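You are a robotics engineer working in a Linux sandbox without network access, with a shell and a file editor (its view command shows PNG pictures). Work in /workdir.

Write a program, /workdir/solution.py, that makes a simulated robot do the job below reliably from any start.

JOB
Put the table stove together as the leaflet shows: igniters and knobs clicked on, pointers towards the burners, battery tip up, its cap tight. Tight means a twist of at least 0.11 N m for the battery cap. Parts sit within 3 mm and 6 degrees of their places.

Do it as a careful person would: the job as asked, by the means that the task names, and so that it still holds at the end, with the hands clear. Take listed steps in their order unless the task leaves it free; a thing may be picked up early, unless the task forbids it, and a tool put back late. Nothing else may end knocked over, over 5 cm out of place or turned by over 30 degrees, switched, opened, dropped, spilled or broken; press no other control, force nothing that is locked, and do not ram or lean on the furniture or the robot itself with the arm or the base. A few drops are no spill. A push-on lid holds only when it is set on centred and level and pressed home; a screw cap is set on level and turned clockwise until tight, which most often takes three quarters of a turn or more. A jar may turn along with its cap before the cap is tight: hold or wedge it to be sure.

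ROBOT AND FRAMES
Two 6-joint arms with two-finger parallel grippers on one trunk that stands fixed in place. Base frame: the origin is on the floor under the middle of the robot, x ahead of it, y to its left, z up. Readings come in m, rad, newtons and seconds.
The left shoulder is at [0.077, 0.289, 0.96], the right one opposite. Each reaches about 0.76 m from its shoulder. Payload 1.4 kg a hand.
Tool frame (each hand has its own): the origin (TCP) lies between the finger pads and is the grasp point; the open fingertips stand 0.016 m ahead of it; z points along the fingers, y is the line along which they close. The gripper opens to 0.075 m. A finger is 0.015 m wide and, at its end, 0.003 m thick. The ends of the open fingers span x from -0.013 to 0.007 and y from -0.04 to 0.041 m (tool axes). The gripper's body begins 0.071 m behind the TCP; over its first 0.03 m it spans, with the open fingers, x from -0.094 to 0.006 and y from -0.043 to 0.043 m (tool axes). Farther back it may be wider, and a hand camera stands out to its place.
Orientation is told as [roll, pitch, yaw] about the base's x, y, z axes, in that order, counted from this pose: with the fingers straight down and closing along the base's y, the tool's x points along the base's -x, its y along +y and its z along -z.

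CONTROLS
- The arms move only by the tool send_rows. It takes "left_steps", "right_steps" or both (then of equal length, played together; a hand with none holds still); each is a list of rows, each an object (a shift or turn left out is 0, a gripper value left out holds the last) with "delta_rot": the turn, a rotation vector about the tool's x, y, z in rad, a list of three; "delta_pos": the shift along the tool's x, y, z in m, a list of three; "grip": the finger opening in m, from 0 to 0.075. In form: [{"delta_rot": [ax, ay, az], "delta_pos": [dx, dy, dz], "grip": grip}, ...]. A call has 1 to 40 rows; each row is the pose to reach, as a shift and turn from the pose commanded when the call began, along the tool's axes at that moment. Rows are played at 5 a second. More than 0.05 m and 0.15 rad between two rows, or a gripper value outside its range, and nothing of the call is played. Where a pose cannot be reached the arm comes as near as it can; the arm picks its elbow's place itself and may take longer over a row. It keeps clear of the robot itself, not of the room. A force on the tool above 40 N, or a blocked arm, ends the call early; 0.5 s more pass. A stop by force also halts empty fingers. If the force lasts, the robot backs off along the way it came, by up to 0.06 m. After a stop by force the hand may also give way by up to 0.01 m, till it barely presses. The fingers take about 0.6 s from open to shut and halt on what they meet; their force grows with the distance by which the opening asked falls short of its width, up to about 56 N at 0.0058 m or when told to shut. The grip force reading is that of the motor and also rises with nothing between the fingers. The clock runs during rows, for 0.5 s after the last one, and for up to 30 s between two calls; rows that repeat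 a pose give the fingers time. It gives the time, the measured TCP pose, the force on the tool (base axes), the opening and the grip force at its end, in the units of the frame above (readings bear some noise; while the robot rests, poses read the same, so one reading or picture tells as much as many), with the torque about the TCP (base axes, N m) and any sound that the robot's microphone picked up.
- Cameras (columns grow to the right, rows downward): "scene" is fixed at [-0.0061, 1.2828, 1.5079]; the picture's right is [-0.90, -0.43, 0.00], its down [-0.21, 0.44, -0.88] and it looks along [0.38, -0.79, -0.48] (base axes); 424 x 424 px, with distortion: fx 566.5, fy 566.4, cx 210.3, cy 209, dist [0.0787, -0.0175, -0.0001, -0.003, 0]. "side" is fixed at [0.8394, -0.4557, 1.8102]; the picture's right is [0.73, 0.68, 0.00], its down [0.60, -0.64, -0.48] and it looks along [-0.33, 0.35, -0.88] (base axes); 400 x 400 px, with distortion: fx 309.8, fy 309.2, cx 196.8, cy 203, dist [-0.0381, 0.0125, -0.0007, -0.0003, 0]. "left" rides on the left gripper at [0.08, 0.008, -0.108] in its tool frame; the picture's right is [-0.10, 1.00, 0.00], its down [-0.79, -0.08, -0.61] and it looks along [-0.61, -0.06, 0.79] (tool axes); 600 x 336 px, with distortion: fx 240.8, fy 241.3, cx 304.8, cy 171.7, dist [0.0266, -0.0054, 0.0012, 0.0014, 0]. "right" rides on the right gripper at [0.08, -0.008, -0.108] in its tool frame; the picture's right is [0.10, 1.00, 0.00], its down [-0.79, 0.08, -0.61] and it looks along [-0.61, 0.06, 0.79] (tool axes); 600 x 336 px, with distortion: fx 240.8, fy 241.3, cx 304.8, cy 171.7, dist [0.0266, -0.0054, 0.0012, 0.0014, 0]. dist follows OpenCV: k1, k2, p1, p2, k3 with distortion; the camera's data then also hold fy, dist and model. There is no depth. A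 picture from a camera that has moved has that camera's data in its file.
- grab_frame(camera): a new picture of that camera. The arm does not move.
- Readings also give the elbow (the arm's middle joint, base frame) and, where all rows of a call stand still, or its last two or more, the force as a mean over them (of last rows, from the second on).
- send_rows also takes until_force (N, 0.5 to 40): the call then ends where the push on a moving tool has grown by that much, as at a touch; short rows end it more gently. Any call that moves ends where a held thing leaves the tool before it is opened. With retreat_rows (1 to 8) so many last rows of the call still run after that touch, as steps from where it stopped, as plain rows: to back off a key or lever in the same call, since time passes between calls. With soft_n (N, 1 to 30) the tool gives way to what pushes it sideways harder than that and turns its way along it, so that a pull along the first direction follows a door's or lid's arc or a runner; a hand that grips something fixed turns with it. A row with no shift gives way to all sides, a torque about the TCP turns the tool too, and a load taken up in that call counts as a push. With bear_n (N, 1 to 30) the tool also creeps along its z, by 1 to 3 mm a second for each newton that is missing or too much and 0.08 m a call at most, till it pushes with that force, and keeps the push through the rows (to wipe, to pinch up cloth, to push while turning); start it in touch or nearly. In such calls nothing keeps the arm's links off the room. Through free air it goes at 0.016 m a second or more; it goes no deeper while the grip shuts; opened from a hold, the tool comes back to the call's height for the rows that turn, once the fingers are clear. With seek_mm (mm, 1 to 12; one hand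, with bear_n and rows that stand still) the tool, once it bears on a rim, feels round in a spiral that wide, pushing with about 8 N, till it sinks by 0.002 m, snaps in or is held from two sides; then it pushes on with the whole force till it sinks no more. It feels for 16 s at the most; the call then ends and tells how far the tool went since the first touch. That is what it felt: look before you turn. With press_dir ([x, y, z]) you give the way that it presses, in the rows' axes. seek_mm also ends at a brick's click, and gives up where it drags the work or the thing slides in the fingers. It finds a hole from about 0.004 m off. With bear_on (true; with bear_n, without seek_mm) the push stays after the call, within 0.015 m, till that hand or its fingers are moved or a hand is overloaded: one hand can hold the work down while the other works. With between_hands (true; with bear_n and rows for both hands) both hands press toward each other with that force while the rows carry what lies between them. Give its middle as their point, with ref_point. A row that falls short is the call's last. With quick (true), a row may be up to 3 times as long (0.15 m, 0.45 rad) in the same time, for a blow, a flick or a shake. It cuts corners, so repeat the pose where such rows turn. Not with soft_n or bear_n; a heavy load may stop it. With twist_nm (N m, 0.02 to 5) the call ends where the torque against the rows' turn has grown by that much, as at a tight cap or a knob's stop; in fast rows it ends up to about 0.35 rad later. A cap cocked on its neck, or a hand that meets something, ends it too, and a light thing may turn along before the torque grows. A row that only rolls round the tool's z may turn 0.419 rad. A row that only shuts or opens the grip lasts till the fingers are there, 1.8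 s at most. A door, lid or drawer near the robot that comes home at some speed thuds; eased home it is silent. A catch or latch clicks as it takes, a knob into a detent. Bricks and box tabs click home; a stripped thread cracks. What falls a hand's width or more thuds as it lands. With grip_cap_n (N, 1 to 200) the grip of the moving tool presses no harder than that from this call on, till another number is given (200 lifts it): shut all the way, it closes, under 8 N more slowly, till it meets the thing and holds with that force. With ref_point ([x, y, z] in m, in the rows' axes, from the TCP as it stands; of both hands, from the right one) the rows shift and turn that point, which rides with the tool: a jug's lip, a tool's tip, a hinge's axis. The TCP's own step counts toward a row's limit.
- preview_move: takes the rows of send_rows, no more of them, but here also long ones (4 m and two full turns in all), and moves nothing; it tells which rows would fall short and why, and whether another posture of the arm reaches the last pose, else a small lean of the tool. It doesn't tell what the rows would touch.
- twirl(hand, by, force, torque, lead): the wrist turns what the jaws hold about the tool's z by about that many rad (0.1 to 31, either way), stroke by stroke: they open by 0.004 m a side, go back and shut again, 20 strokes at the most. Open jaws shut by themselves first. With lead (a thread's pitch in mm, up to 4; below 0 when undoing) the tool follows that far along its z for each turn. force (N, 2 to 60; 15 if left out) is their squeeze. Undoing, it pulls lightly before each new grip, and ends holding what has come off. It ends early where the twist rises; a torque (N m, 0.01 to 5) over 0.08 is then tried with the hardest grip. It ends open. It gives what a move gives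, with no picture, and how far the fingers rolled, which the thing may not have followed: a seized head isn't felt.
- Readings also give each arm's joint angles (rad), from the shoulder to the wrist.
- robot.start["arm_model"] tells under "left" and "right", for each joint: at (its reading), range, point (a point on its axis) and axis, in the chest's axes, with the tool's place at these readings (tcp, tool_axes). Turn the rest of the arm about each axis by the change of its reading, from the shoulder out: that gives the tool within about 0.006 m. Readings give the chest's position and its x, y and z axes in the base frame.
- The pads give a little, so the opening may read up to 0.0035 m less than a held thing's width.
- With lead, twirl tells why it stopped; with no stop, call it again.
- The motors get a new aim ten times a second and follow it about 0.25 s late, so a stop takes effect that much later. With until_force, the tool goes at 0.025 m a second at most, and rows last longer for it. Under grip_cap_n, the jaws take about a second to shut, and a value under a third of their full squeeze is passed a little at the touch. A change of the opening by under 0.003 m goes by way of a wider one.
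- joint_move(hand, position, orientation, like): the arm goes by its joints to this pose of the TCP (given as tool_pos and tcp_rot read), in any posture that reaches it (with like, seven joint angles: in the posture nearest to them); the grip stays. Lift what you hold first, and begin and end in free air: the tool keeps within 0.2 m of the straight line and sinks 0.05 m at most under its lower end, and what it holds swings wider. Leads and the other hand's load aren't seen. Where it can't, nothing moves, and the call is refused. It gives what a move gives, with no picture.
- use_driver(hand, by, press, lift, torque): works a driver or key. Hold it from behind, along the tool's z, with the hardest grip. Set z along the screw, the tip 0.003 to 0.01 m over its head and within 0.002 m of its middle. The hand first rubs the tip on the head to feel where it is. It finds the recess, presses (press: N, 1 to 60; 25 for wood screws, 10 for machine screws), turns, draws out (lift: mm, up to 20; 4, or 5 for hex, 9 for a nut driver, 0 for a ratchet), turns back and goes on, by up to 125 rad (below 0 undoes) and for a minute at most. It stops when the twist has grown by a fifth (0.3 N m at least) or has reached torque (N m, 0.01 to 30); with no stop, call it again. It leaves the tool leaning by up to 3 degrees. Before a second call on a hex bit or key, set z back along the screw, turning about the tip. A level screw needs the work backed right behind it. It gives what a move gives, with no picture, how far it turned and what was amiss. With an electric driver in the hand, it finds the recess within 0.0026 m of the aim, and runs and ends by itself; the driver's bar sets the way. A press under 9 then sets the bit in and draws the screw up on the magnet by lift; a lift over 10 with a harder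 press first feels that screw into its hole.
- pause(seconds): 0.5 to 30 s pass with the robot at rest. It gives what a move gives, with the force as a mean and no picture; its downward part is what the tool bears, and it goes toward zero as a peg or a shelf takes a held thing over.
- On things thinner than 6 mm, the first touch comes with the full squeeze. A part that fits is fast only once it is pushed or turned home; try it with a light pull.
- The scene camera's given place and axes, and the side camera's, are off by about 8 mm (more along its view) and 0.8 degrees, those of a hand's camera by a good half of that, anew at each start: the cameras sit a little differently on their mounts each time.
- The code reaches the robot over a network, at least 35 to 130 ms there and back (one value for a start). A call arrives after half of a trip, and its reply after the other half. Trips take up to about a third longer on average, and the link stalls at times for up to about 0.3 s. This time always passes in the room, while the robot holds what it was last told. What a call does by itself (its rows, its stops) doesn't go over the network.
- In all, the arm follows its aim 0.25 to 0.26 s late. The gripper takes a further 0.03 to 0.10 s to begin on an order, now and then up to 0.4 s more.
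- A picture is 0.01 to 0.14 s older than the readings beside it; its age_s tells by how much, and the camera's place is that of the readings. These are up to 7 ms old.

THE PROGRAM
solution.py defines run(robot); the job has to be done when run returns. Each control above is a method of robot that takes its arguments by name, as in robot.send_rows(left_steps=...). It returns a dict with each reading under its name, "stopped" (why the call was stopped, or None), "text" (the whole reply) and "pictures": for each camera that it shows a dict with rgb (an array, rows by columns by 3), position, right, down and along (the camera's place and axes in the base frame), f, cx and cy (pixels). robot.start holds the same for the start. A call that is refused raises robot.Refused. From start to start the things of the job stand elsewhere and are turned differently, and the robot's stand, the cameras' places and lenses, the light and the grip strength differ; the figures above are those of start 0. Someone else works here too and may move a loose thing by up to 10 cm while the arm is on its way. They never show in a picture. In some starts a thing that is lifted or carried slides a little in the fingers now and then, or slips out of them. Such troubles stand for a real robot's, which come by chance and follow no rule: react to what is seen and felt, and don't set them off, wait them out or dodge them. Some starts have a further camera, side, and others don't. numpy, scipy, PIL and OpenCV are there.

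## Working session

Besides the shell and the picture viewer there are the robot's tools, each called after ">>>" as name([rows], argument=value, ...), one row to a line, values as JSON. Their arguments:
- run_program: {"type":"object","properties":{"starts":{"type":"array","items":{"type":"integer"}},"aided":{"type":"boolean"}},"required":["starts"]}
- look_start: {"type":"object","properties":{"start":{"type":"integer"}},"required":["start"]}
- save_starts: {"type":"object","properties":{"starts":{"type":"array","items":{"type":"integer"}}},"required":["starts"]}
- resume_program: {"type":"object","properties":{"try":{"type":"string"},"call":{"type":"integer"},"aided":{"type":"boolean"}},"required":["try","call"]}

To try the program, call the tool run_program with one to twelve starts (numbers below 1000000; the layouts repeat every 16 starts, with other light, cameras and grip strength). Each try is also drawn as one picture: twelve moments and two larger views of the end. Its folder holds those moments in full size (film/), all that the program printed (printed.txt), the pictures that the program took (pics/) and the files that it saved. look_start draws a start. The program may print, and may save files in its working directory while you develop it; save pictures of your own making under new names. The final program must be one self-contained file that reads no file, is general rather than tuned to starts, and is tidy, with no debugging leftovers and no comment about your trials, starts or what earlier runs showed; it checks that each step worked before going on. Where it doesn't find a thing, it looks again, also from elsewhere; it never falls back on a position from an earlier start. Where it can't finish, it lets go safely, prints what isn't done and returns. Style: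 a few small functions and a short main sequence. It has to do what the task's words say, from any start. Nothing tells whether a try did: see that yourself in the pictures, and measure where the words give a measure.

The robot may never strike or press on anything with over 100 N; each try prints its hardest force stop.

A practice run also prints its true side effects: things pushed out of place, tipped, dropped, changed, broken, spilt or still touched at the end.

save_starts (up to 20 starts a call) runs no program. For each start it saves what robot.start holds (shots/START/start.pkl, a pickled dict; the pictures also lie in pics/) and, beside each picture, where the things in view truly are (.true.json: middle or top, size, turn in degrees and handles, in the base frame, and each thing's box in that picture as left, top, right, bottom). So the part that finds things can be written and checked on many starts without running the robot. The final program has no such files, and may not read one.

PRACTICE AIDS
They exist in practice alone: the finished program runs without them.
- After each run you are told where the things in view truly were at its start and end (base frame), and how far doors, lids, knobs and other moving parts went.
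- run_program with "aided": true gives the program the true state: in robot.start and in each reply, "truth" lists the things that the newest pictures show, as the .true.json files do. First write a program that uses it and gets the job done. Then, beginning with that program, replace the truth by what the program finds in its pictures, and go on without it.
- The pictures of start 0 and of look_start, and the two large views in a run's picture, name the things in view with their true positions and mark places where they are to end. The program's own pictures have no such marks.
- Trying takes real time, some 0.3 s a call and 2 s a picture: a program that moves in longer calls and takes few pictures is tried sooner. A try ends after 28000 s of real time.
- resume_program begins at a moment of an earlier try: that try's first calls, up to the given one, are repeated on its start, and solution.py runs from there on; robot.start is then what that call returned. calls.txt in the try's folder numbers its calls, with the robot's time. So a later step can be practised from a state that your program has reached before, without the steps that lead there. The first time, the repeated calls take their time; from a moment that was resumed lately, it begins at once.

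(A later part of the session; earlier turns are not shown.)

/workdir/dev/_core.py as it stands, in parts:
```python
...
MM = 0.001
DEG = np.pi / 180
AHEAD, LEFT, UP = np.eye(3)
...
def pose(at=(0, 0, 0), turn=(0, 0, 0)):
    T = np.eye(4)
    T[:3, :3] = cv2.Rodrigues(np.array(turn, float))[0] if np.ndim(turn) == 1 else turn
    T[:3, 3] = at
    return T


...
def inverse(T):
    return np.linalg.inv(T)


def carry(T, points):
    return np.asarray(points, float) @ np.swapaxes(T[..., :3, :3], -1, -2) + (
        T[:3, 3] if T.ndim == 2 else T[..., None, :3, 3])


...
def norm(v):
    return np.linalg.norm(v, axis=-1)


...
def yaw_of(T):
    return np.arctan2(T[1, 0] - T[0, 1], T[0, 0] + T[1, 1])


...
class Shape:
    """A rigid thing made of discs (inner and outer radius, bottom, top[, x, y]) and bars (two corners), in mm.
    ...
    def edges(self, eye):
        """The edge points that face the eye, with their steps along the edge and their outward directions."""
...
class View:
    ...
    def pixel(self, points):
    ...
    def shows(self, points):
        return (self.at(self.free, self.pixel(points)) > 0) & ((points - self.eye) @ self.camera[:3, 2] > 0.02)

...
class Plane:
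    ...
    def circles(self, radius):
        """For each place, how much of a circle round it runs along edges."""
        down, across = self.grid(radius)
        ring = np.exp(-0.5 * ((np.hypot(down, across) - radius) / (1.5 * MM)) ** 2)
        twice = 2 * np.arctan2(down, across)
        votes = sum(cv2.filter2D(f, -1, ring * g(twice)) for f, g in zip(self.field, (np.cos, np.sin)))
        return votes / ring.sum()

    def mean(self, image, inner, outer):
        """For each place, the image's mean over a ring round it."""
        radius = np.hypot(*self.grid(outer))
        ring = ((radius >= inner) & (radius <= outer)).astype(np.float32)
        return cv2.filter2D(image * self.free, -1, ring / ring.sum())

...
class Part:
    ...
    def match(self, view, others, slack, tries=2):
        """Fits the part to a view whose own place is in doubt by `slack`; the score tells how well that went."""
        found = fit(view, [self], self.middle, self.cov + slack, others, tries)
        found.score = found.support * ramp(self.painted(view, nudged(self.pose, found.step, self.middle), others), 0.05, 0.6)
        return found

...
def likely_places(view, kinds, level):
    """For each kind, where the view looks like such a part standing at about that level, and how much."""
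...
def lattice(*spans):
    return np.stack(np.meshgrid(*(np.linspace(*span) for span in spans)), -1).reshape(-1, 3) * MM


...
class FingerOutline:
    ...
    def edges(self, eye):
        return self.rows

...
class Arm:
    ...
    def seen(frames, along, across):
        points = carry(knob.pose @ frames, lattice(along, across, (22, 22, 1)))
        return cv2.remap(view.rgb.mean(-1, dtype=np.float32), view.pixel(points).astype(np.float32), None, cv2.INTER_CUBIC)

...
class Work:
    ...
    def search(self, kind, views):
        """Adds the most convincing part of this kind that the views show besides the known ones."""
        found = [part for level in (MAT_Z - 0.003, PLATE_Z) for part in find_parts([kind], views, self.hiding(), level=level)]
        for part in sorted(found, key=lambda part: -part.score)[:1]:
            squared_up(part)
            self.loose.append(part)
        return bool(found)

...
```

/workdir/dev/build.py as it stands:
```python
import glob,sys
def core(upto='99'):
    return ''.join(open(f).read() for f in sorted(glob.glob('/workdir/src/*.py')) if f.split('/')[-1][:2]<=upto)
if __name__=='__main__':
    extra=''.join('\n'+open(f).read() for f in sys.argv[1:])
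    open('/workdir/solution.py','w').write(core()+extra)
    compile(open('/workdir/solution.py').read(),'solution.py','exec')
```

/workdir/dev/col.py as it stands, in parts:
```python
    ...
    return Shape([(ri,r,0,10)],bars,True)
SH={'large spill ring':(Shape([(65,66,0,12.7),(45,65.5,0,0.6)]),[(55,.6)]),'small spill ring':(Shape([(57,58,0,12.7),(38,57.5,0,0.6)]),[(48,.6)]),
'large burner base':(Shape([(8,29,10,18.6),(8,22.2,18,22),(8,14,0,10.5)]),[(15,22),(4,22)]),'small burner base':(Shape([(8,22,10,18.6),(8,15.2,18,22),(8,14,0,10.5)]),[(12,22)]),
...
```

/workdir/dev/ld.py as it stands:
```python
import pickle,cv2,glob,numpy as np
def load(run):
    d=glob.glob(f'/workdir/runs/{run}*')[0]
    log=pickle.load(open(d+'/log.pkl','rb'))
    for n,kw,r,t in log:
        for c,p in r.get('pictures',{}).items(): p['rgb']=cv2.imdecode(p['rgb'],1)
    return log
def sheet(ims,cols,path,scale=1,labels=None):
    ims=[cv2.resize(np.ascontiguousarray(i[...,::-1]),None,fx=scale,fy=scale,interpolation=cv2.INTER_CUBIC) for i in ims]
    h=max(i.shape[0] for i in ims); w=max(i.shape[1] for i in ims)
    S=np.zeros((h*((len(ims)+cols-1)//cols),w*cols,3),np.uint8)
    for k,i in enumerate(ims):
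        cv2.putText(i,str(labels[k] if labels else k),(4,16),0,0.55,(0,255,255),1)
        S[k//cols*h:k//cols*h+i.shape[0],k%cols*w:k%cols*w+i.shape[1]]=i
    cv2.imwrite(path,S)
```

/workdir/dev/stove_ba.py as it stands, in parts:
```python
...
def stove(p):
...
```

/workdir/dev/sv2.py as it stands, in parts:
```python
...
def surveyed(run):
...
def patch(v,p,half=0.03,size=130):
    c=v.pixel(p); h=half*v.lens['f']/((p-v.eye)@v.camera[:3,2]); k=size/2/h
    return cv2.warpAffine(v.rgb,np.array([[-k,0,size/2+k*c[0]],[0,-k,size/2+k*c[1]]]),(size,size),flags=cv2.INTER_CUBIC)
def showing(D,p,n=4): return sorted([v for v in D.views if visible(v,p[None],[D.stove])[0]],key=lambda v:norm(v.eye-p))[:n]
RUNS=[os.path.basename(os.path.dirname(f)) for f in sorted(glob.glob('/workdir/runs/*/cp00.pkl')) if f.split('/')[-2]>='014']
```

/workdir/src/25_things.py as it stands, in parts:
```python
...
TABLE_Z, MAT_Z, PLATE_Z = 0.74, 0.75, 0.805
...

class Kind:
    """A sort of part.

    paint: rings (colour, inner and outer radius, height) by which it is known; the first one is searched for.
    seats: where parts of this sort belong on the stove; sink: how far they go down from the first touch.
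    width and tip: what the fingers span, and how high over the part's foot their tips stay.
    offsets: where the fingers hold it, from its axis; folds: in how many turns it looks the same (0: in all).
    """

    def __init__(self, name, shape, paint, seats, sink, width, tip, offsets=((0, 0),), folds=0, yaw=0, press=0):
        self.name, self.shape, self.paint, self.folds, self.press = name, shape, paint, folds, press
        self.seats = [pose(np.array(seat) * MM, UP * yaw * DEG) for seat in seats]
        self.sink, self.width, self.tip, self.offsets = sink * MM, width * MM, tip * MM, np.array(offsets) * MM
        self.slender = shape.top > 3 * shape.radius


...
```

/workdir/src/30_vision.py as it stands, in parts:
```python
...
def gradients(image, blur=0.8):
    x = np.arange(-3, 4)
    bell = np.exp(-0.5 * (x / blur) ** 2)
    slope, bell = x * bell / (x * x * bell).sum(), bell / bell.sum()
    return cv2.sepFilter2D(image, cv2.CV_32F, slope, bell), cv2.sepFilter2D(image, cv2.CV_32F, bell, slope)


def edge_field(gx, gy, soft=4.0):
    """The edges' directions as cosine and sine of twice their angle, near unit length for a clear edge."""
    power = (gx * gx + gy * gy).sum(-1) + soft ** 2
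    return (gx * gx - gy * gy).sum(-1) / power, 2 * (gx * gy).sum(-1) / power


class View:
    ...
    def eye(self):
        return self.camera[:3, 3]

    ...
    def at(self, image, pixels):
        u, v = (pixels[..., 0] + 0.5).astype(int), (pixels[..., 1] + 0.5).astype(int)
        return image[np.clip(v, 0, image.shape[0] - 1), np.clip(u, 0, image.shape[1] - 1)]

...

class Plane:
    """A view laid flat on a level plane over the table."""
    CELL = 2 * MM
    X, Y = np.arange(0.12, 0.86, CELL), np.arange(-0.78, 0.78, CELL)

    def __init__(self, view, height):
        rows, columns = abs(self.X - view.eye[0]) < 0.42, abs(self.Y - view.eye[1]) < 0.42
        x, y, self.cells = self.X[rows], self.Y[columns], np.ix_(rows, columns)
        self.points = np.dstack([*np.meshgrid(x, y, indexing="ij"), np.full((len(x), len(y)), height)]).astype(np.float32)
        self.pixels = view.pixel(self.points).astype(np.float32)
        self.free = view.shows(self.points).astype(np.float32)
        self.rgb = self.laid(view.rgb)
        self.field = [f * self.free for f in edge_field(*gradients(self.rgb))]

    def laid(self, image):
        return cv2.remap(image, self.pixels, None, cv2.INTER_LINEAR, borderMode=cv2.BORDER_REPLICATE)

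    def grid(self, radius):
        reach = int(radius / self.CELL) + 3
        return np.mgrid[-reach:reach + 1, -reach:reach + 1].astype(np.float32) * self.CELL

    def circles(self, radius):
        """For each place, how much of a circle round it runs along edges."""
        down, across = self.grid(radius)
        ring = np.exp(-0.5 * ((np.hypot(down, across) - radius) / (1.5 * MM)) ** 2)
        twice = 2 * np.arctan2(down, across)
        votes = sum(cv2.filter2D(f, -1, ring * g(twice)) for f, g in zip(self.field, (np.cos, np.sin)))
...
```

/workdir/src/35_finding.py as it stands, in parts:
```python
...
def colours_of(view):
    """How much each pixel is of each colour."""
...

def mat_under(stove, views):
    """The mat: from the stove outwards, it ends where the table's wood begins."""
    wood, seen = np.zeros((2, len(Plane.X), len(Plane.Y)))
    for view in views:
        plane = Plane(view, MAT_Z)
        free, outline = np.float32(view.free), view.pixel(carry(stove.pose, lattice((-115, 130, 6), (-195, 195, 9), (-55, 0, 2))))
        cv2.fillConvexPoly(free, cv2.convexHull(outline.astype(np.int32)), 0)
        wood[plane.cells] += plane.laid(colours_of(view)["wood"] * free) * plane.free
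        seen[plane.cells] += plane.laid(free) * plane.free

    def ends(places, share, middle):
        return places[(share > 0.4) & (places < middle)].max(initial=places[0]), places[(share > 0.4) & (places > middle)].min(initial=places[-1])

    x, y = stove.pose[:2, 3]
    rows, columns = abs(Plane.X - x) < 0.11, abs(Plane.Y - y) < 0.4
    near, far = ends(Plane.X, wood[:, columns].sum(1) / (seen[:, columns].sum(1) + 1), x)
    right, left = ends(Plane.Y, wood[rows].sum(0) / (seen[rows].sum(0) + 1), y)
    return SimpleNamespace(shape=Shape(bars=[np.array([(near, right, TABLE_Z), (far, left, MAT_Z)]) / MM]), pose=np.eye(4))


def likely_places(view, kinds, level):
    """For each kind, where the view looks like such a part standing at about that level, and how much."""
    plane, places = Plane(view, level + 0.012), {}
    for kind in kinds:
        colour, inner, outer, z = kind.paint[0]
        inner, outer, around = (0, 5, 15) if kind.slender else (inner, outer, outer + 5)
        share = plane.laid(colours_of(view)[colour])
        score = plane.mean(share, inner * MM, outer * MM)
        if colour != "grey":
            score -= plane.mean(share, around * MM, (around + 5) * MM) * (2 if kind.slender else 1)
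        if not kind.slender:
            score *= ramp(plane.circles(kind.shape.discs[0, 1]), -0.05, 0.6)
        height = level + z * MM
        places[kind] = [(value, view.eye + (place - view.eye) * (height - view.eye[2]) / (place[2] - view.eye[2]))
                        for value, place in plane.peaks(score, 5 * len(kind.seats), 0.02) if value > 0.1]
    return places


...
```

```bash
cd /workdir; cat dev/run_dev.py dev/logw.py dev/sv2.py dev/lk.py dev/sm.py dev/tr.sh; ls runs | tr '\n' ' '; df -h /workdir | tail -1
```

```text
import pickle,os,time,json,traceback
def snapshot(w):
    return dict(arms=[{k:v for k,v in vars(a).items() if k!='robot' and k!='chain'} for a in w.arms],stove=w.stove.pose,mat=w.mat.shape.bars,
        **{g:[{**{k:v for k,v in vars(p).items() if k not in('kind','shape')},'name':p.kind.name} for p in getattr(w,g)] for g in('loose','fitted')})
def restore(robot,s):
    K={k.name:k for k in LEAFLET}; w=Work.__new__(Work); w.arms=[]; w.failures=0
    for d in s['arms']:
        a=Arm(SimpleNamespace(start=s['start']),d['side']); vars(a).update(d); a.robot=robot; w.arms.append(a)
    w.stove=SimpleNamespace(shape=STOVE,pose=s['stove']); w.mat=SimpleNamespace(shape=Shape(bars=s['mat']/MM),pose=np.eye(4))
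    for g in('loose','fitted'):
        setattr(w,g,[])
        for d in s[g]: p=Part(K[d['name']],None,None); vars(p).update(d); getattr(w,g).append(p)
    return w
def instrument(robot):
    out=open('trace.txt','w',buffering=1); f=lambda v,k=1e3:' '.join('%.1f'%x for x in np.ravel(v)*k)
    def say(*a): print(robot.calls(),*a,file=out)
    robot.say=say
    def wrap(cls,name,after,before=None):
        if not hasattr(cls,name): return
        g=getattr(cls,name)
        def h(*a,**kw):
            b=before(*a,**kw) if before else None
            try: r=g(*a,**kw)
            except Trouble as e: say('TROUBLE',name,e); raise
            after(r,b,*a,**kw); return r
        setattr(cls,name,h)
    def sent(r,b,arm,aims,grip=None,**o):
        R=[x for x in robot.log[b:] if x[0]=='send_rows'][-1][2]; went=[v for k,v in R.items() if 'first touch' in k]
        if o or r or 'heard' in R: say('  send',{k:v for k,v in o.items() if k!='press_dir'} or '','t%.0f'%R['time'],'F',f(R[arm.side+'_ft_force'],1),'Mz %.2f'%R[arm.side+'_moment'][2],(r or '')[:100],R.get('heard',''),went and 'went '+f(went))
    wrap(Arm,'send',sent,lambda *a,**k:len(robot.log))
    wrap(Arm,'ease',lambda r,b,arm:norm(arm.reading[:3,3]-b)>0.002 and say('  ease',f(arm.reading[:3,3]-b)),lambda arm:arm.reading[:3,3])
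    wrap(Arm,'approach',lambda r,b,arm,goal,*a,**k:say('  appr',f(step_between(goal,arm.tool,goal[:3,3])[:3]),'|',f(step_between(goal,arm.tool,goal[:3,3])[3:],1/DEG)))
    wrap(Arm,'correct',lambda r,b,arm,found,p:say('  stove %.2f len %d sur %.1f'%(found.support,found.length,found.surprise),'step',f(found.step[:3])))
    def viewed(r,b,w,arm,load=None): robot.note('look',arm.side,r.camera,arm.tool,arm.gap,arm.grey,[(getattr(getattr(t,'kind',None),'name','stove'),t.pose) for t in w.hiding()],load and load.kind.name)
    wrap(Work,'look',viewed)
    def matched(n):
        def m(r,b,w,arm,part,*a,**k):
            x=''
            if n=='load':
                S=min((w.stove.pose@s for s in part.kind.seats),key=lambda S:norm(S[:3,3]-part.pose[:3,3])); x='at '+f(part.pose[:3,3]-S[:3,3])+' tilt %.1f gap %.1f'%(tilt_of(part.pose)/DEG,arm.gap*1e3)+(' SLID' if part.taken is not b else '')+('' if arm.sure else ' UNSURE')+(' yaw %.1f'%(wrapped(yaw_of(part.pose)-yaw_of(S),2*np.pi/part.kind.folds)/DEG) if part.kind.folds else '')
            say('  '+n,'%.2f sur %.1f'%(r.support,r.surprise),'step',f(r.step[:3]),x)
            robot.note('look',arm.side,arm.tool@arm.mount,arm.tool,arm.gap,arm.grey,[(part.kind.name,part.pose)],n)
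        return m
    wrap(Work,'recheck',matched('recheck')); wrap(Work,'measure_load',matched('load'),lambda w,arm,p:p.taken)
    wrap(Work,'inspect',lambda r,b,w,arm,p:say(' inspect',r,'%.2f'%p.score,'moved',f(p.middle-b),'at',f(p.pose[:3,3]),'tilt %.0f'%(tilt_of(p.pose)/DEG)),lambda w,arm,p:p.middle)
    wrap(Work,'search',lambda r,b,w,k,v:say(' search',len(v),r,r and '%.2f '%w.loose[-1].score+f(w.loose[-1].middle)))
    wrap(Work,'pick',lambda r,b,w,arm,p,g:say(' picked',arm.side,'z %.1f pitch %.0f gap %.1f'%(p.pose[2,3]*1e3,np.degrees(np.arccos(-g[2,2])),arm.gap*1e3)))
    for n in('place','find','fit_part','go','tighten'): wrap(Work,n,lambda *a,**k:0)
    wrap(Part,'take_in',lambda r,b,p,found,slack:setattr(robot,'last',(p,found)))
    wrap(Work,'sits',lambda r,b,w,arm,p,T:say(' sits',r,'%.2f'%robot.last[1].support,f(robot.last[0].pose[:3,3]-T[:3,3]),'tilt %.1f'%(tilt_of(robot.last[0].pose)/DEG),'yaw %.1f'%(wrapped(yaw_of(robot.last[0].pose)-yaw_of(T))/DEG)))
    wrap(Work,'thread_left',lambda r,b,w,arm,p:say('  thread',f(r),arm.side))
    wrap(Work,'plan',lambda r,b,w,p,T:say('  plan',r.arm.side,'%.1f'%r.cost,r.last))
    wrap(Work,'take_stock',lambda r,b,w:say('stock',len(w.loose),' '.join('%s:%.2f'%(p.kind.name[0]+p.kind.name.split()[-1][:4],p.score) for p in w.loose),'mat',f(w.mat.shape.bars[0,:,:2])))
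def run(robot):
    cfg=json.load(open('/workdir/dev/cfg.json')); cfg.update(cfg.get(os.getcwd().split('start')[-1],{})); robot=Logged(robot); instrument(robot); exec(cfg.get('patch',''),globals())
    try:
        if cfg.get('resume'):
            s=pickle.load(open('/workdir/runs/%s/cp%02d.pkl'%tuple(cfg['resume']),'rb')); robot.base=s['calls']; robot.log.append(('base',s['calls'],{},0)); w=restore(robot,s); start=s['start']; first=cfg['resume'][1]
        else: w=Work(robot); w.take_stock(); start=robot.start; first=0
        for k,(kind,seat) in enumerate([(kind,seat) for kind in LEAFLET for seat in kind.seats]+[(BATTERY_CAP,None)]):
            if k<first or k not in cfg.get('only',range(99)): continue
            pickle.dump({**snapshot(w),'start':start,'calls':robot.calls()},open('cp%02d.pkl'%k,'wb'))
            if k>=cfg.get('stop',99): break
            robot.say('==',k,kind.name,'cpu %.0f'%time.process_time())
            try: w.fit_part(kind,seat) if k<18 else w.fitted[-1].kind is BATTERY_CAP and w.tighten()
            except Trouble as e: robot.say('FAILED',k,e)
            except Exception: robot.say(traceback.format_exc()[-700:])
        w.withdraw(); robot.say('END cpu %.0f'%time.process_time())
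    finally: robot.save()
class Logged:
    """development only: records every call"""
    def __init__(s,robot):
        s._r=robot; s.base=0; s.n=0; s.start=robot.start; s.Refused=robot.Refused; s.log=[('start',{},s._pack(robot.start),time.time())]
    def _pack(s,r):
        r=dict(r); r['pictures']={c:{**p,'rgb':cv2.imencode('.jpg',p['rgb'],[cv2.IMWRITE_JPEG_QUALITY,97,cv2.IMWRITE_JPEG_SAMPLING_FACTOR,cv2.IMWRITE_JPEG_SAMPLING_FACTOR_444])[1]} for c,p in r.get('pictures',{}).items()}
        return r
    def __getattr__(s,n):
        f=getattr(s._r,n)
        def g(**kw):
            r=f(**kw); s.n+=1; s.log.append((n,kw,s._pack(r),time.time())); return r
        return g
    def calls(s): return s.base+s.n
    def note(s,*a): s.log.append(('note',a,{},time.time()))
    def save(s): pickle.dump(s.log,open('log.pkl','wb'))
"""survey views of a full run, with truth"""
from lk import *
KK={k.name:k for k in LEAFLET}
def truth(n):
    T={}
    for f in sorted(glob.glob(f'/workdir/shots/{n%16}/pics/*.true.json')):
        for t in json.load(open(f))['things']: T[(t['name'],*np.round(t['centre'],3))]=t
    return list(T.values())
def surveyed(run):
    f=f'/workdir/dev/cache/{run}.pkl'
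    if not os.path.exists(f):
        os.makedirs('/workdir/dev/cache',exist_ok=True)
        A=looks(run); cp=pickle.load(open(sorted(glob.glob(f'/workdir/runs/{run}/cp*.pkl'))[0],'rb'))
        pickle.dump(([(k,v.lens,v.camera,v.grey,v.tool,v.gap,v.side) for k,L in A.items() if k<=cp['calls'] and L.meta for v in [L.view]],cp['stove'],cp['mat'],cp['loose']),open(f,'wb'))
    R,S,mat,loose=pickle.load(open(f,'rb')); V=[]
    for k,pic,cam,grey,tool,gap,side in R:
        v=View(pic,cam,grey); mask_hand(v,tool,gap); v.side,v.k=side,k; V.append(v)
    n=int(run.split('start')[1]); tr=truth(n); b=[t for t in tr if t['name']=='table stove body'][0]
    true=pose([*b['centre'][:2],PLATE_Z],UP*(b['yaw']+90)*DEG)@pose([-0.009,0,0]); M=S@inverse(true)
    for t in tr: t['p']=carry(M,t['centre']); t['name']={'control knob':'knob'}.get(t['name'],t['name'])
    return SimpleNamespace(views=V,stove=Th(STOVE,S),mat=mat,truth=[t for t in tr if t is not b],loose=loose,M=M)
def patch(v,p,half=0.03,size=130):
    c=v.pixel(p); h=half*v.lens['f']/((p-v.eye)@v.camera[:3,2]); k=size/2/h
    return cv2.warpAffine(v.rgb,np.array([[-k,0,size/2+k*c[0]],[0,-k,size/2+k*c[1]]]),(size,size),flags=cv2.INTER_CUBIC)
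def showing(D,p,n=4): return sorted([v for v in D.views if visible(v,p[None],[D.stove])[0]],key=lambda v:norm(v.eye-p))[:n]
RUNS=[os.path.basename(os.path.dirname(f)) for f in sorted(glob.glob('/workdir/runs/*/cp00.pkl')) if f.split('/')[-2]>='014']
from dv import *
K={k.name:k.shape for k in LEAFLET}; K['stove']=STOVE
class Look:
    def __init__(s,pic): s.pic=pic; s.things=[]; s.tag=None; s.meta=None
    @property
    def view(s):
        pic={**s.pic,'rgb':cv2.imdecode(s.pic['rgb'],1)}
        if s.meta is None: return View(pic,camera_pose(pic))
        side,cam,tool,gap,grey=s.meta; v=View(pic,cam,grey); mask_hand(v,tool,gap); v.side,v.tool,v.gap=side,tool,gap; return v
def rawlog(run): return pickle.load(open(glob.glob(f'/workdir/runs/{run}*')[0]+'/log.pkl','rb'))
def looks(run):
    out={}; k=0
    for n,kw,r,t in rawlog(run)[1:]:
        if n=='base': k=kw
        elif n!='note':
            k+=1
            if n=='grab_frame': kp=k; out[k]=Look(list(r['pictures'].values())[0])
        elif kw[0]=='look':
            L=out[kp]; L.meta=kw[1:6]; things,L.tag=kw[6:8]
            L.things=[(a,T) for a,T in L.things if not(len(things)==1 and a==things[0][0] and norm(T[:3,3]-things[0][1][:3,3])<0.02)]+things
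    return out
def crop(L,size=300,half=75,dots=True,at=(0,0,0.012)):
    v=L.view; k=size/2/half; c=v.pixel(carry(v.tool,at)) if hasattr(v,'tool') else np.array([305,205.])
    im=cv2.warpAffine(v.rgb,np.array([[-k,0,size/2+k*c[0]],[0,-k,size/2+k*c[1]]]),(size,size),flags=cv2.INTER_CUBIC)
    if dots and L.things:
        for u in size/2-k*(v.pixel(edges_in(v,[Th(K[a],T) for a,T in L.things]).points)-c): cv2.circle(im,tuple(np.round(u*16).astype(int)),13,(255,0,255),-1,cv2.LINE_AA,4)
    return im
if __name__=='__main__':
    ims=[];lab=[]; half=int(os.environ.get('H',100)); size=int(os.environ.get('S',400))
    for spec in sys.argv[1:]:
        run,ks=spec.split(':'); A=looks(run)
        for r in ks.split(','):
            lo,hi=(r.split('-')*2)[:2]
            for k in A:
                if int(lo)<=k<=int(hi):
                    ims.append(crop(A[k],size,half,not os.environ.get('RAW')) if half else overlay(A[k].view,[Th(K[a],T) for a,T in A[k].things if not os.environ.get('RAW')],1)[::-1,::-1]); lab.append(k)
    sheet(ims,min(len(ims),1600//size if half else 3),'v/a.png',1,lab)
import sys,glob,re,collections
for d in sorted(glob.glob('/workdir/runs/%s*/trace.txt'%sys.argv[1])):
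    s=int(d.split('start')[1].split('/')[0]); L=open(d).read().split('\n'); parts=collections.OrderedDict(); k=None; stock=''
    for l in L:
        m=re.match(r'(\d+) == (\d+)',l)
        if m: k=int(m[2]); parts[k]=[l]
        elif k is not None: parts[k].append(l)
        elif ' stock ' in l: stock=l.split()[2]
    print('##',s,'L%d'%(s%16),'stock',stock,[l for l in L if 'END' in l])
    for k,ls in parts.items():
        tr=[re.sub(r'^\d+ TROUBLE \w+ (the |it )?','',l)[:int(sys.argv[2]) if len(sys.argv)>2 else 32] for l in ls if 'TROUBLE' in l and ' fit_part' not in l and ' go ' not in l or 'TROUBLE go' in l]
        tr+=['sitsF' for l in ls if 'sits False' in l]+['EXC '+l[-80:] for l in ls if 'Error' in l]+['insF' for l in ls if 'inspect False' in l]+['leg' for l in ls if re.search('plan .* False',l)][:1]
        if tr: print('  ',k,'FAIL' if any('FAILED' in l for l in ls) else 'ok',', '.join('%s x%d'%x if x[1]>1 else x[0] for x in collections.Counter(tr).items()))
#!/bin/bash
# RUN K [exclude pattern] [max lines]
sed -n "/== $2 /,/== $(($2+1)) /p" /workdir/runs/$1/trace.txt | grep -v "${3:-  stove\|  appr\|  recheck}" | sed 's/  */ /g' | cut -c1-130 | head -${4:-45}
002_start10 003_start0 003_start15 003_start2 004_start15 004_start31 004_start47 005_start15 005_start2 005_start5 005_start8 006_start16 006_start17 006_start18 006_start19 006_start20 006_start21 006_start22 006_start23 006_start24 006_start25 006_start26 006_start27 007_start35 007_start54 007_start71 008_start15 009_start31 009_start47 009_start63 009_start79 009_start95 010_start100 010_start47 011_start111 011_start31 011_start47 011_start63 011_start79 011_start95 012_start111 012_start127 012_start47 012_start79 012_start95 013_start143 013_start159 014_start1008 014_start1009 014_start1010 014_start1011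 014_start1012 014_start1013 014_start1014 014_start1015 014_start1016 014_start1018 014_start1020 014_start1021 015_start1018 /dev/vda        252G  4.2G   77G   6% /
```

```bash
cd /workdir; cat dev/dv.py; cat > dev/mos.py <<'E'
from sv2 import *
def mosaic(D,z=0.755,cell=0.0015):
    X,Y=np.arange(0.88,0.1,-cell),np.arange(0.75,-0.75,-cell); P=np.dstack([*np.meshgrid(X,Y,indexing='ij'),np.full((len(X),len(Y)),z)]).astype(np.float32)
    best=np.full(P.shape[:2],9.); im=np.zeros((*P.shape[:2],3),np.uint8); cnt=np.zeros(P.shape[:2])
    for v in D.views:
        ok=v.shows(P); d=np.where(ok,norm((P-v.eye)[...,:2]),9); m=d<best; best=np.minimum(best,d)
        im[m]=cv2.remap(v.rgb,v.pixel(P).astype(np.float32),None,cv2.INTER_LINEAR)[m]
    return im
if __name__=='__main__':
    ims=[cv2.resize(mosaic(surveyed(r)),None,fx=0.8,fy=0.8,interpolation=cv2.INTER_AREA) for r in RUNS if int(r[-4:])%16 in map(int,sys.argv[1:])]
    sheet(ims,2,'v/a.png',1,sys.argv[1:])
E
python dev/mos.py 0 1 3 4 5 10
```

```text
import sys; sys.path.insert(0,'/workdir/dev')
import os; os.environ['OPENBLAS_NUM_THREADS']='1'
import build,pickle,time,glob,json
from ld import *
open('/workdir/dev/_core.py','w').write(build.core())
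from _core import *
np.set_printoptions(linewidth=200,suppress=True,precision=2)
def Th(shape,T): return SimpleNamespace(shape=shape,pose=T)
def overlay(view,things,k=3,others=(),color=(255,0,255),im=None):
    if im is None: im=cv2.resize(view.rgb,None,fx=k,fy=k,interpolation=cv2.INTER_CUBIC)
    if things:
        e=edges_in(view,things,others)
        for u in (view.pixel(e.points)+0.5)*k-0.5: cv2.circle(im,tuple(np.round(u*16).astype(int)),int(16*max(0.6,k/5)),color,-1,cv2.LINE_AA,4)
    return im
def zoom(view,things,size=360,others=(),margin=0.65,show=True):
    uv=view.pixel(np.vstack([carry(t.pose,t.shape.points) for t in things])); c=(uv.max(0)+uv.min(0))/2; h=max((uv.max(0)-uv.min(0)).max()*margin,20); k=size/2/h
    im=cv2.warpAffine(view.rgb,np.array([[-k,0,size/2+k*c[0]],[0,-k,size/2+k*c[1]]]),(size,size),flags=cv2.INTER_CUBIC)
    if show:
        for u in size/2-k*(view.pixel(edges_in(view,things,others).points)-c): cv2.circle(im,tuple(np.round(u*16).astype(int)),16,(255,0,255),-1,cv2.LINE_AA,4)
    return im
```

View /workdir/v/a.png

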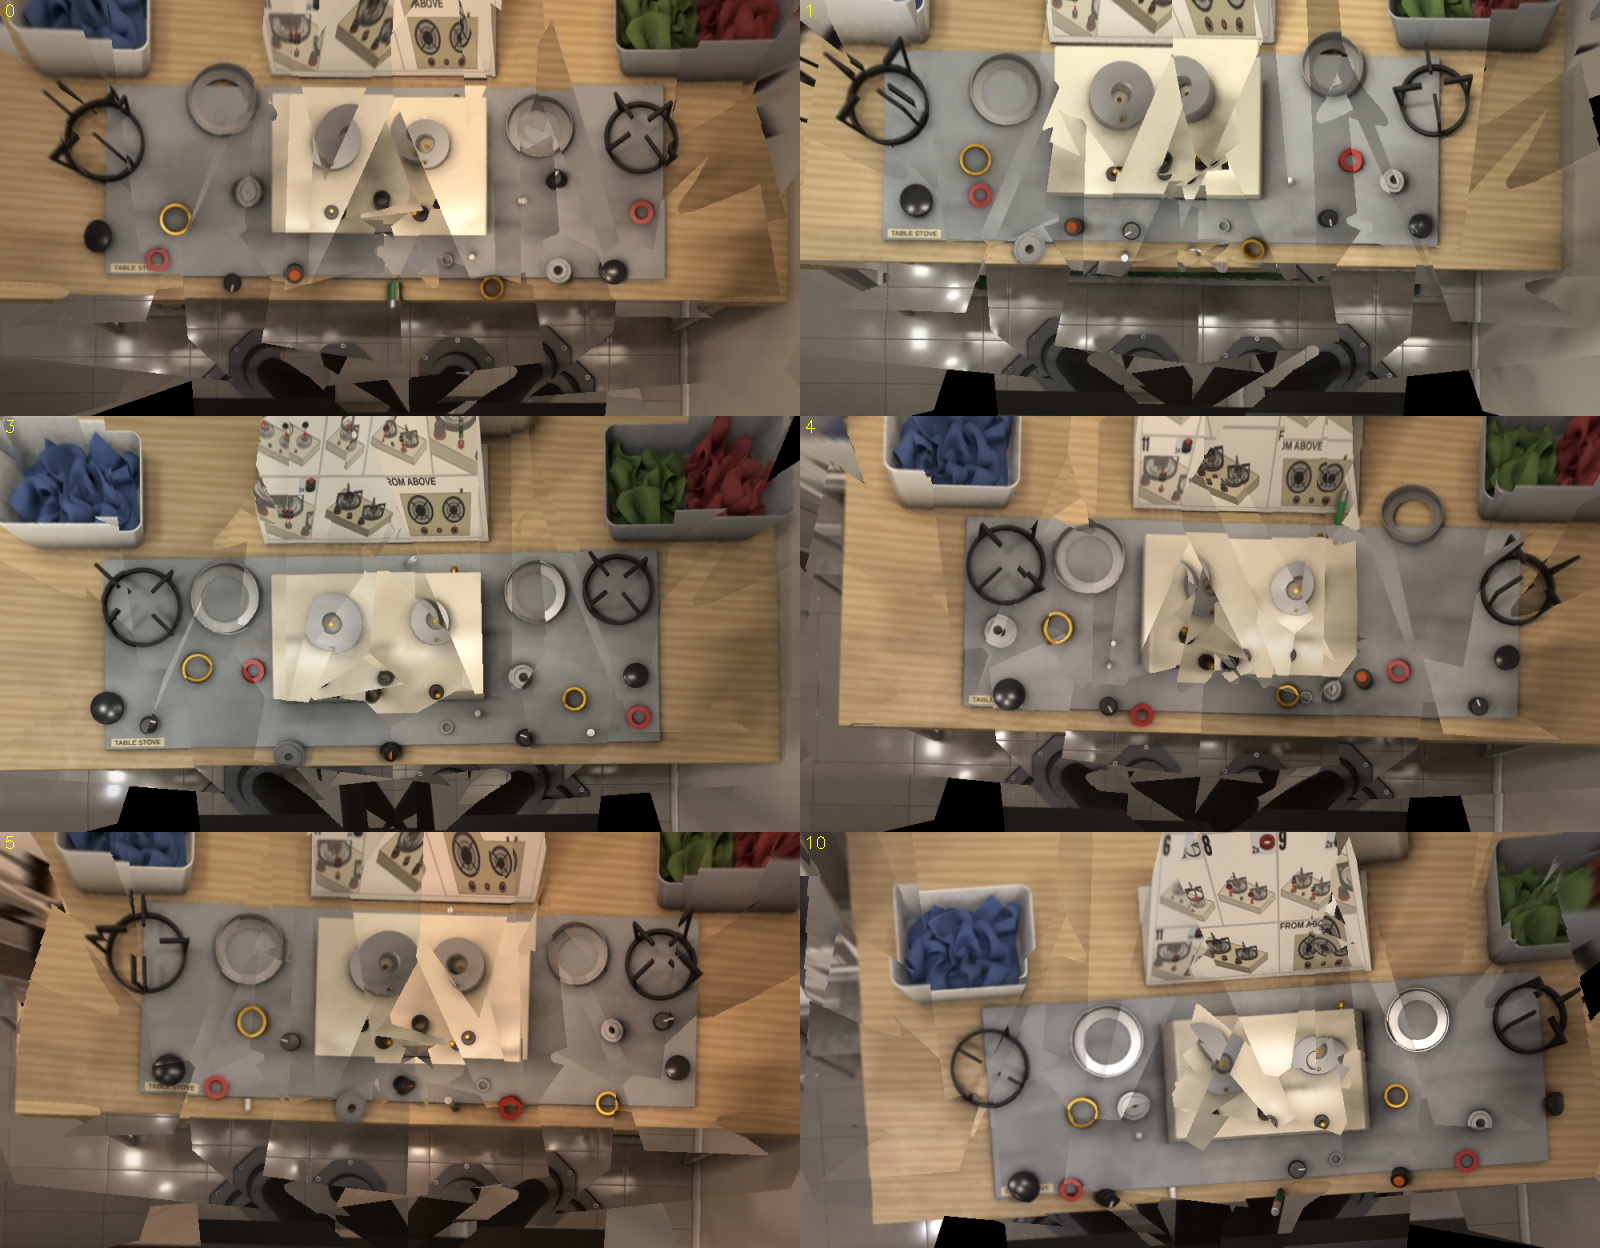

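```bash
cd /workdir; python - <<'E'
import glob,re,numpy as np
for d in sorted(glob.glob('runs/014*/trace.txt')):
    s=d.split('start')[1][:4]; k=None; seen=set(); o=[]
    for l in open(d):
        m=re.match(r'\d+ == (\d+)',l)
        if m:k=int(m[1])
        m=re.search(r'inspect True (\S+) moved (\S+) (\S+) (\S+) at (\S+) (\S+) (\S+) tilt (\d+)',l)
        if m and k not in seen:
            seen.add(k); v=list(map(float,m.groups()))
            if v[7]<4: o.append('%.0f'%(v[6]-750))
            else: o.append('(%.0f/%d)'%(v[6]-750,v[7]))
    print(s,' '.join(o))
E
for r in 1010 1013 1012 1016; do echo $r; dev/tr.sh 014_start$r 18 "stove\|appr\|ease" 80 | sed "s/{'bear_n': 4, 'twist_nm': 0.25}//; s/F .* Mz/Mz/" | cut -c1-44 | awk '{$1="";printf "%s;",$0}' | sed 's/thread/th/g; s/send//g; s/right//g; s/left//g; s/  */ /g' | cut -c1-900; echo; done
```

```text
1008 -1 -1 0 -4 (-5/14) (-4/20) 2 -1 4 -0 -0 (-7/23) -4 (-2/89) -3
1009 -1 -1 (-4/28) -1 -2 (-3/18) 0 1 -1 1 -0 -0 -3 -3 -10 -1
1010 -1 -2 -1 (-4/90) -2 -10 -3 0 0 2 -0 0 -0 1 -2 -2 -1 -10
1011 -0 -1 -0 1 -1 2 3 1 1 1 1 -1 -2 -1 (-3/23)
1012 -1 (-3/8) -1 -2 -1 -3 -4 1 1 -1 0 (-2/19) 1 -2 -2 -2
1013 -2 -2 (-5/26) -0 -3 -0 1 2 -0 1 (-2/21) 1 -4 -3 -11 -1
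1014 -4 -1 -10 -0 0 1 -0 1 (1/5) 1 (0/6) (-4/18) (3/22) -1 (-3/24) -2
1015 -2 -1 -1 -3 0 -2 -0 -1 (-8/6) 1 -1 1 -4 -2 (2/88) -1
1016 0 -2 -0 -11 -1 -9 -1 (1/19) 2 2 (-0/6) (-2/6) (-3/14) -0 -3 -2 -1 -3
1018 -1 -2 -4 0 -3 -2 -1 1 (-2/22) 2 2 (3/7) 1 -4 (-13/4) (-3/25)
1020 
1021 -2 -2 -9 -10 -0 0 0 -0 2 2 0 1 2 0 (-6/21) -3 0
1010
 == 18 battery cap cpu 90; th 6.2 ; t1134 Mz -0.30 stopped in row 8 (r; th 6.2 ; t1153 Mz 0.07 []; th 5.6 ; t1170 Mz 0.07 []; th 5.0 ; t1187 Mz 0.12 []; th 4.3 ; t1204 Mz 0.11 []; th 3.5 ; t1228 Mz 0.06 []; th 2.9 ; t1245 Mz 0.12 []; th 2.1 ; t1268 Mz 0.05 []; th 1.3 ; t1285 Mz 0.03 stopped in row 16 (r; th 0.7 ; t1297 Mz 0.02 stopped in row 3 (ri; th 0.6 ; t1306 Mz -0.01 stopped in row 3 (r; END cpu 94;

1013
 == 18 battery cap cpu 90; th 6.4 ; t1247 Mz 0.12 []; th 5.9 ; t1274 Mz 0.08 []; th 5.4 ; t1301 Mz 0.08 []; th 4.7 ; t1328 Mz 0.09 []; th 3.6 ; t1346 Mz 0.11 []; th 3.1 ; t1365 Mz 0.07 []; th 2.5 ; t1394 Mz 0.07 []; th 1.8 ; t1413 Mz 0.23 []; th 1.3 ; t1429 Mz -0.14 stopped in row 4 (r; th 1.2 ; t1448 Mz -0.24 stopped in row 3 (r; th 1.2 ; t1456 Mz 0.07 stopped in row 3 (ri; th 1.1 ; t1464 Mz 0.00 stopped in row 3 (ri; th 1.1 ; t1476 Mz 0.09 stopped in row 3 (ri; END cpu 96;

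1012
 == 18 battery cap cpu 237; th 6.6 ; t2877 Mz 0.10 []; th 6.3 ; t2894 Mz 0.11 []; th 5.3 ; t2913 Mz 0.09 []; th 4.8 ; t2931 Mz 0.11 []; th 3.9 ; t2956 Mz 0.11 []; th 3.3 ; t2977 Mz 0.09 []; th 2.5 ; t2999 Mz 0.09 []; th 1.7 ; t3017 Mz 0.27 []; th 0.9 ; t3029 Mz -0.19 stopped in row 4 (; th 0.9 ; t3037 Mz 0.00 stopped in row 3 (r; END cpu 240;

1016
 == 18 battery cap cpu 160; th 6.0 ; t2791 Mz 0.09 []; th 5.8 ; t2808 Mz 0.08 []; th 5.3 ; t2826 Mz 0.11 []; th 4.5 ; t2842 Mz 0.11 []; th 3.7 ; t2860 Mz 0.10 []; th 3.0 ; t2879 Mz 0.11 []; th 2.3 ; t2896 Mz 0.15 []; th 1.5 ; t2916 Mz 0.26 []; th 0.7 ; t2933 Mz -0.29 stopped in row 4 (; th 0.6 ; t2943 Mz -0.21 stopped in row 5 (; END cpu 165;
```

```bash
cd /workdir; cp -r src src_014; python - <<'E'
import re
s=open('src/35_finding.py').read()
a=s.index('def mat_under'); b=s.index('def likely_places')
s=s[:a]+'''def blended(layers):
    """The weighted mean of maps over the table, each given as its plane, values and weights."""
    total, weight = np.zeros((2, len(Plane.X), len(Plane.Y)), np.float32)
    for plane, values, weights in layers:
        total[plane.cells] += values * weights
        weight[plane.cells] += weights
    return total, weight


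def mat_under(stove, views):
    """The mat, laid round the stove so that the table's wood begins at its edges."""
    layers = []
    for view in views:
        plane = Plane(view, MAT_Z, stove)
        layers.append((plane, plane.laid(colours_of(view)["wood"]), plane.weights))
    maps = np.dstack(blended(layers))

    def best_shift(T, axis):
        half, other = MAT.bars[0, 1, [axis, 1 - axis]] / MM
        spans = ((-half - 110, half + 110, int(half) + 111), (-other, other, 120))
        cells = (carry(T, lattice(*spans[::1 - 2 * axis], (0, 0, 1)))[:, 1::-1] - [Plane.Y[0], Plane.X[0]]) / Plane.CELL
        shape = (spans[1 - axis][2], spans[axis][2], 2)
        wood, weight = cv2.remap(maps, np.float32(cells).reshape(shape), None, cv2.INTER_LINEAR).sum(axis).T
        rise = np.convolve(wood / (weight + 1), [1, 1, 1, 1, 0, -1, -1, -1, -1], "same")
        scores = rise[int(half):] - rise[:-int(half)]
        return scores.max(), (np.argmax(scores) - 55) * 2 * MM

    options = []
    for yaw in np.arange(-8, 8.1, 0.2) * DEG:
        T = pose([*stove.pose[:2, 3], MAT_Z], UP * yaw) @ pose(-0.02 * AHEAD)
        (along, x), (across, y) = best_shift(T, 0), best_shift(T, 1)
        options.append((2 * along + across, T @ pose([x, y, 0])))
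    return SimpleNamespace(shape=MAT, pose=max(options, key=lambda option: option[0])[1])


'''+s[b:]
open('src/35_finding.py','w').write(s)
s=open('src/30_vision.py').read()
a=s.index('class Plane'); b=s.index('    def laid')
s=s[:a]+'''class Plane:
    """A view laid flat on a level plane over the table. Its weights fade with distance, and are zero where it is hidden."""
    CELL = 2 * MM
    X, Y = np.arange(0.1, 0.9, CELL), np.arange(-0.8, 0.8, CELL)

    def __init__(self, view, height, stove=None):
        rows, columns = abs(self.X - view.eye[0]) < 0.42, abs(self.Y - view.eye[1]) < 0.42
        x, y, self.cells = self.X[rows], self.Y[columns], np.ix_(rows, columns)
        self.points = np.dstack([*np.meshgrid(x, y, indexing="ij"), np.full((len(x), len(y)), height)]).astype(np.float32)
        self.pixels, free = view.pixel(self.points).astype(np.float32), view.free.copy()
        if stove and height < PLATE_Z:
            outline = view.pixel(carry(stove.pose, lattice((-110, 110, 6), (-190, 190, 9), ((height - PLATE_Z) / MM, 0, 2))))
            cv2.fillConvexPoly(free, cv2.convexHull(outline.astype(np.int32)), 0)
        self.free = np.float32(view.shows(self.points) * view.at(free, self.pixels))
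        self.weights = self.free * np.float32(np.exp(-(norm(self.points - view.eye) / 0.3) ** 2) * 2.7)
        self.rgb = self.laid(view.rgb)
        self.field = [f * self.free for f in edge_field(*gradients(self.rgb))]

'''+s[b:]
open('src/30_vision.py','w').write(s)
s=open('src/25_things.py').read()
s=s.replace('''

class Kind:''','''MAT = Shape(bars=[((-180, -520, -10), (180, 520, 0))])


class Kind:''')
open('src/25_things.py','w').write(s)
E
cat > dev/t_mat.py <<'E'
from mos import *
ims=[]
for r in RUNS:
    D=surveyed(r); t=time.time(); m=mat_under(D.stove,D.views); T=inverse(D.M)@m.pose; S=inverse(m.pose)@D.stove.pose
    print(r,'true frame',T[:2,3]*1e3,'yaw %.1f'%(yaw_of(T)/DEG),'stove on mat',S[:2,3]*1e3,'%.1f'%(yaw_of(S)/DEG),'%.1fs'%(time.time()-t))
    im=mosaic(D,0.75); c=carry(m.pose,[(-.18,-.52,0),(-.18,.52,0),(.18,.52,0),(.18,-.52,0)])
    cv2.polylines(im,[np.int32(np.c_[0.75-c[:,1],0.88-c[:,0]]/0.0015)],True,(255,0,255),1); ims.append(cv2.resize(im,None,fx=.8,fy=.8,interpolation=cv2.INTER_AREA))
sheet([ims[i] for i in (1,2,7,9)],2,'v/a.png',1)
E
python dev/t_mat.py
```

```text
014_start1008 true frame [553.    20.01] yaw -0.0 stove on mat [12. 10.] 0.0 1.0s
014_start1009 true frame [603.    79.96] yaw 0.2 stove on mat [12.  0.] -0.2 0.9s
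014_start1010 true frame [453. -20.] yaw 0.0 stove on mat [12.  0.] -0.0 0.9s
014_start1011 true frame [451.    22.98] yaw 0.1 stove on mat [12.  0.] -0.1 0.8s
014_start1012 true frame [503.   -69.99] yaw -0.1 stove on mat [12.  0.] 0.1 0.9s
014_start1013 true frame [553.   -17.99] yaw -0.1 stove on mat [12. -2.] 0.1 0.9s
014_start1014 true frame [453.  30.] yaw 0.0 stove on mat [12.  0.] -0.0 0.9s
014_start1015 true frame [503.   -69.96] yaw -0.2 stove on mat [12.  0.] 0.2 1.0s
014_start1016 true frame [503.    29.96] yaw 0.2 stove on mat [12.  0.] -0.2 0.9s
014_start1018 true frame [ 403.   -119.97] yaw -0.1 stove on mat [12.  0.] 0.1 0.9s
014_start1021 true frame [453.    80.01] yaw -0.0 stove on mat [12. -0.] 0.0 0.9s
```

```bash
cd /workdir; cat > dev/t_sp.py <<'E'
from mos import *
ims=[]
for r in RUNS[:2]:
    D=surveyed(r); kind=KK['small spill ring']; t=[t for t in D.truth if t['name']==kind.name][0]; p=t['p']+UP*0.006
    for v in showing(D,p,5):
        pl=Plane(v,MAT_Z+0.009,D.stove); c=pl.circles(kind.shape.discs[0,1]); near=norm((pl.points-p)[...,:2])<0.012
        L=likely_places(v,[kind],MAT_Z-.003)[kind]
        print(r,v.k,'d %.2f'%norm(v.eye-p),'circ %.2f max %.2f'%(c[near].max(),c.max()),'grey %.2f'%pl.mean(pl.laid(colours_of(v)['grey']),.04,.054)[near].max(),['%.2f/%.0f'%(a,1e3*norm(b-p)) for a,b in L])
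        ims.append(patch(v,p,0.085,250))
sheet(ims,5,'v/a.png',1)
E
python dev/t_sp.py
```

```text
014_start1008 38 d 0.41 circ 0.80 max 0.80 grey 0.89 ['0.99/439', '0.92/425', '0.91/20', '0.90/13', '0.85/177']
014_start1008 42 d 0.49 circ 0.55 max 0.55 grey 0.76 ['0.62/9', '0.48/23', '0.45/119', '0.39/110', '0.38/123']
014_start1008 15 d 0.53 circ -0.02 max 0.41 grey 0.10 ['0.84/379', '0.80/121', '0.75/381', '0.49/307', '0.48/303']Traceback (most recent call last):
  File "/workdir/dev/t_sp.py", line 8, in <module>
    print(r,v.k,'d %.2f'%norm(v.eye-p),'circ %.2f max %.2f'%(c[near].max(),c.max()),'grey %.2f'%pl.mean(pl.laid(colours_of(v)['grey']),.04,.054)[near].max(),['%.2f/%.0f'%(a,1e3*norm(b-p)) for a,b in L])
                                                             ~~~~~~~~~~~^^
    return umr_maximum(a, axis, None, out, keepdims, initial, where)
ValueError: zero-size array to reduction operation maximum which has no identity
```

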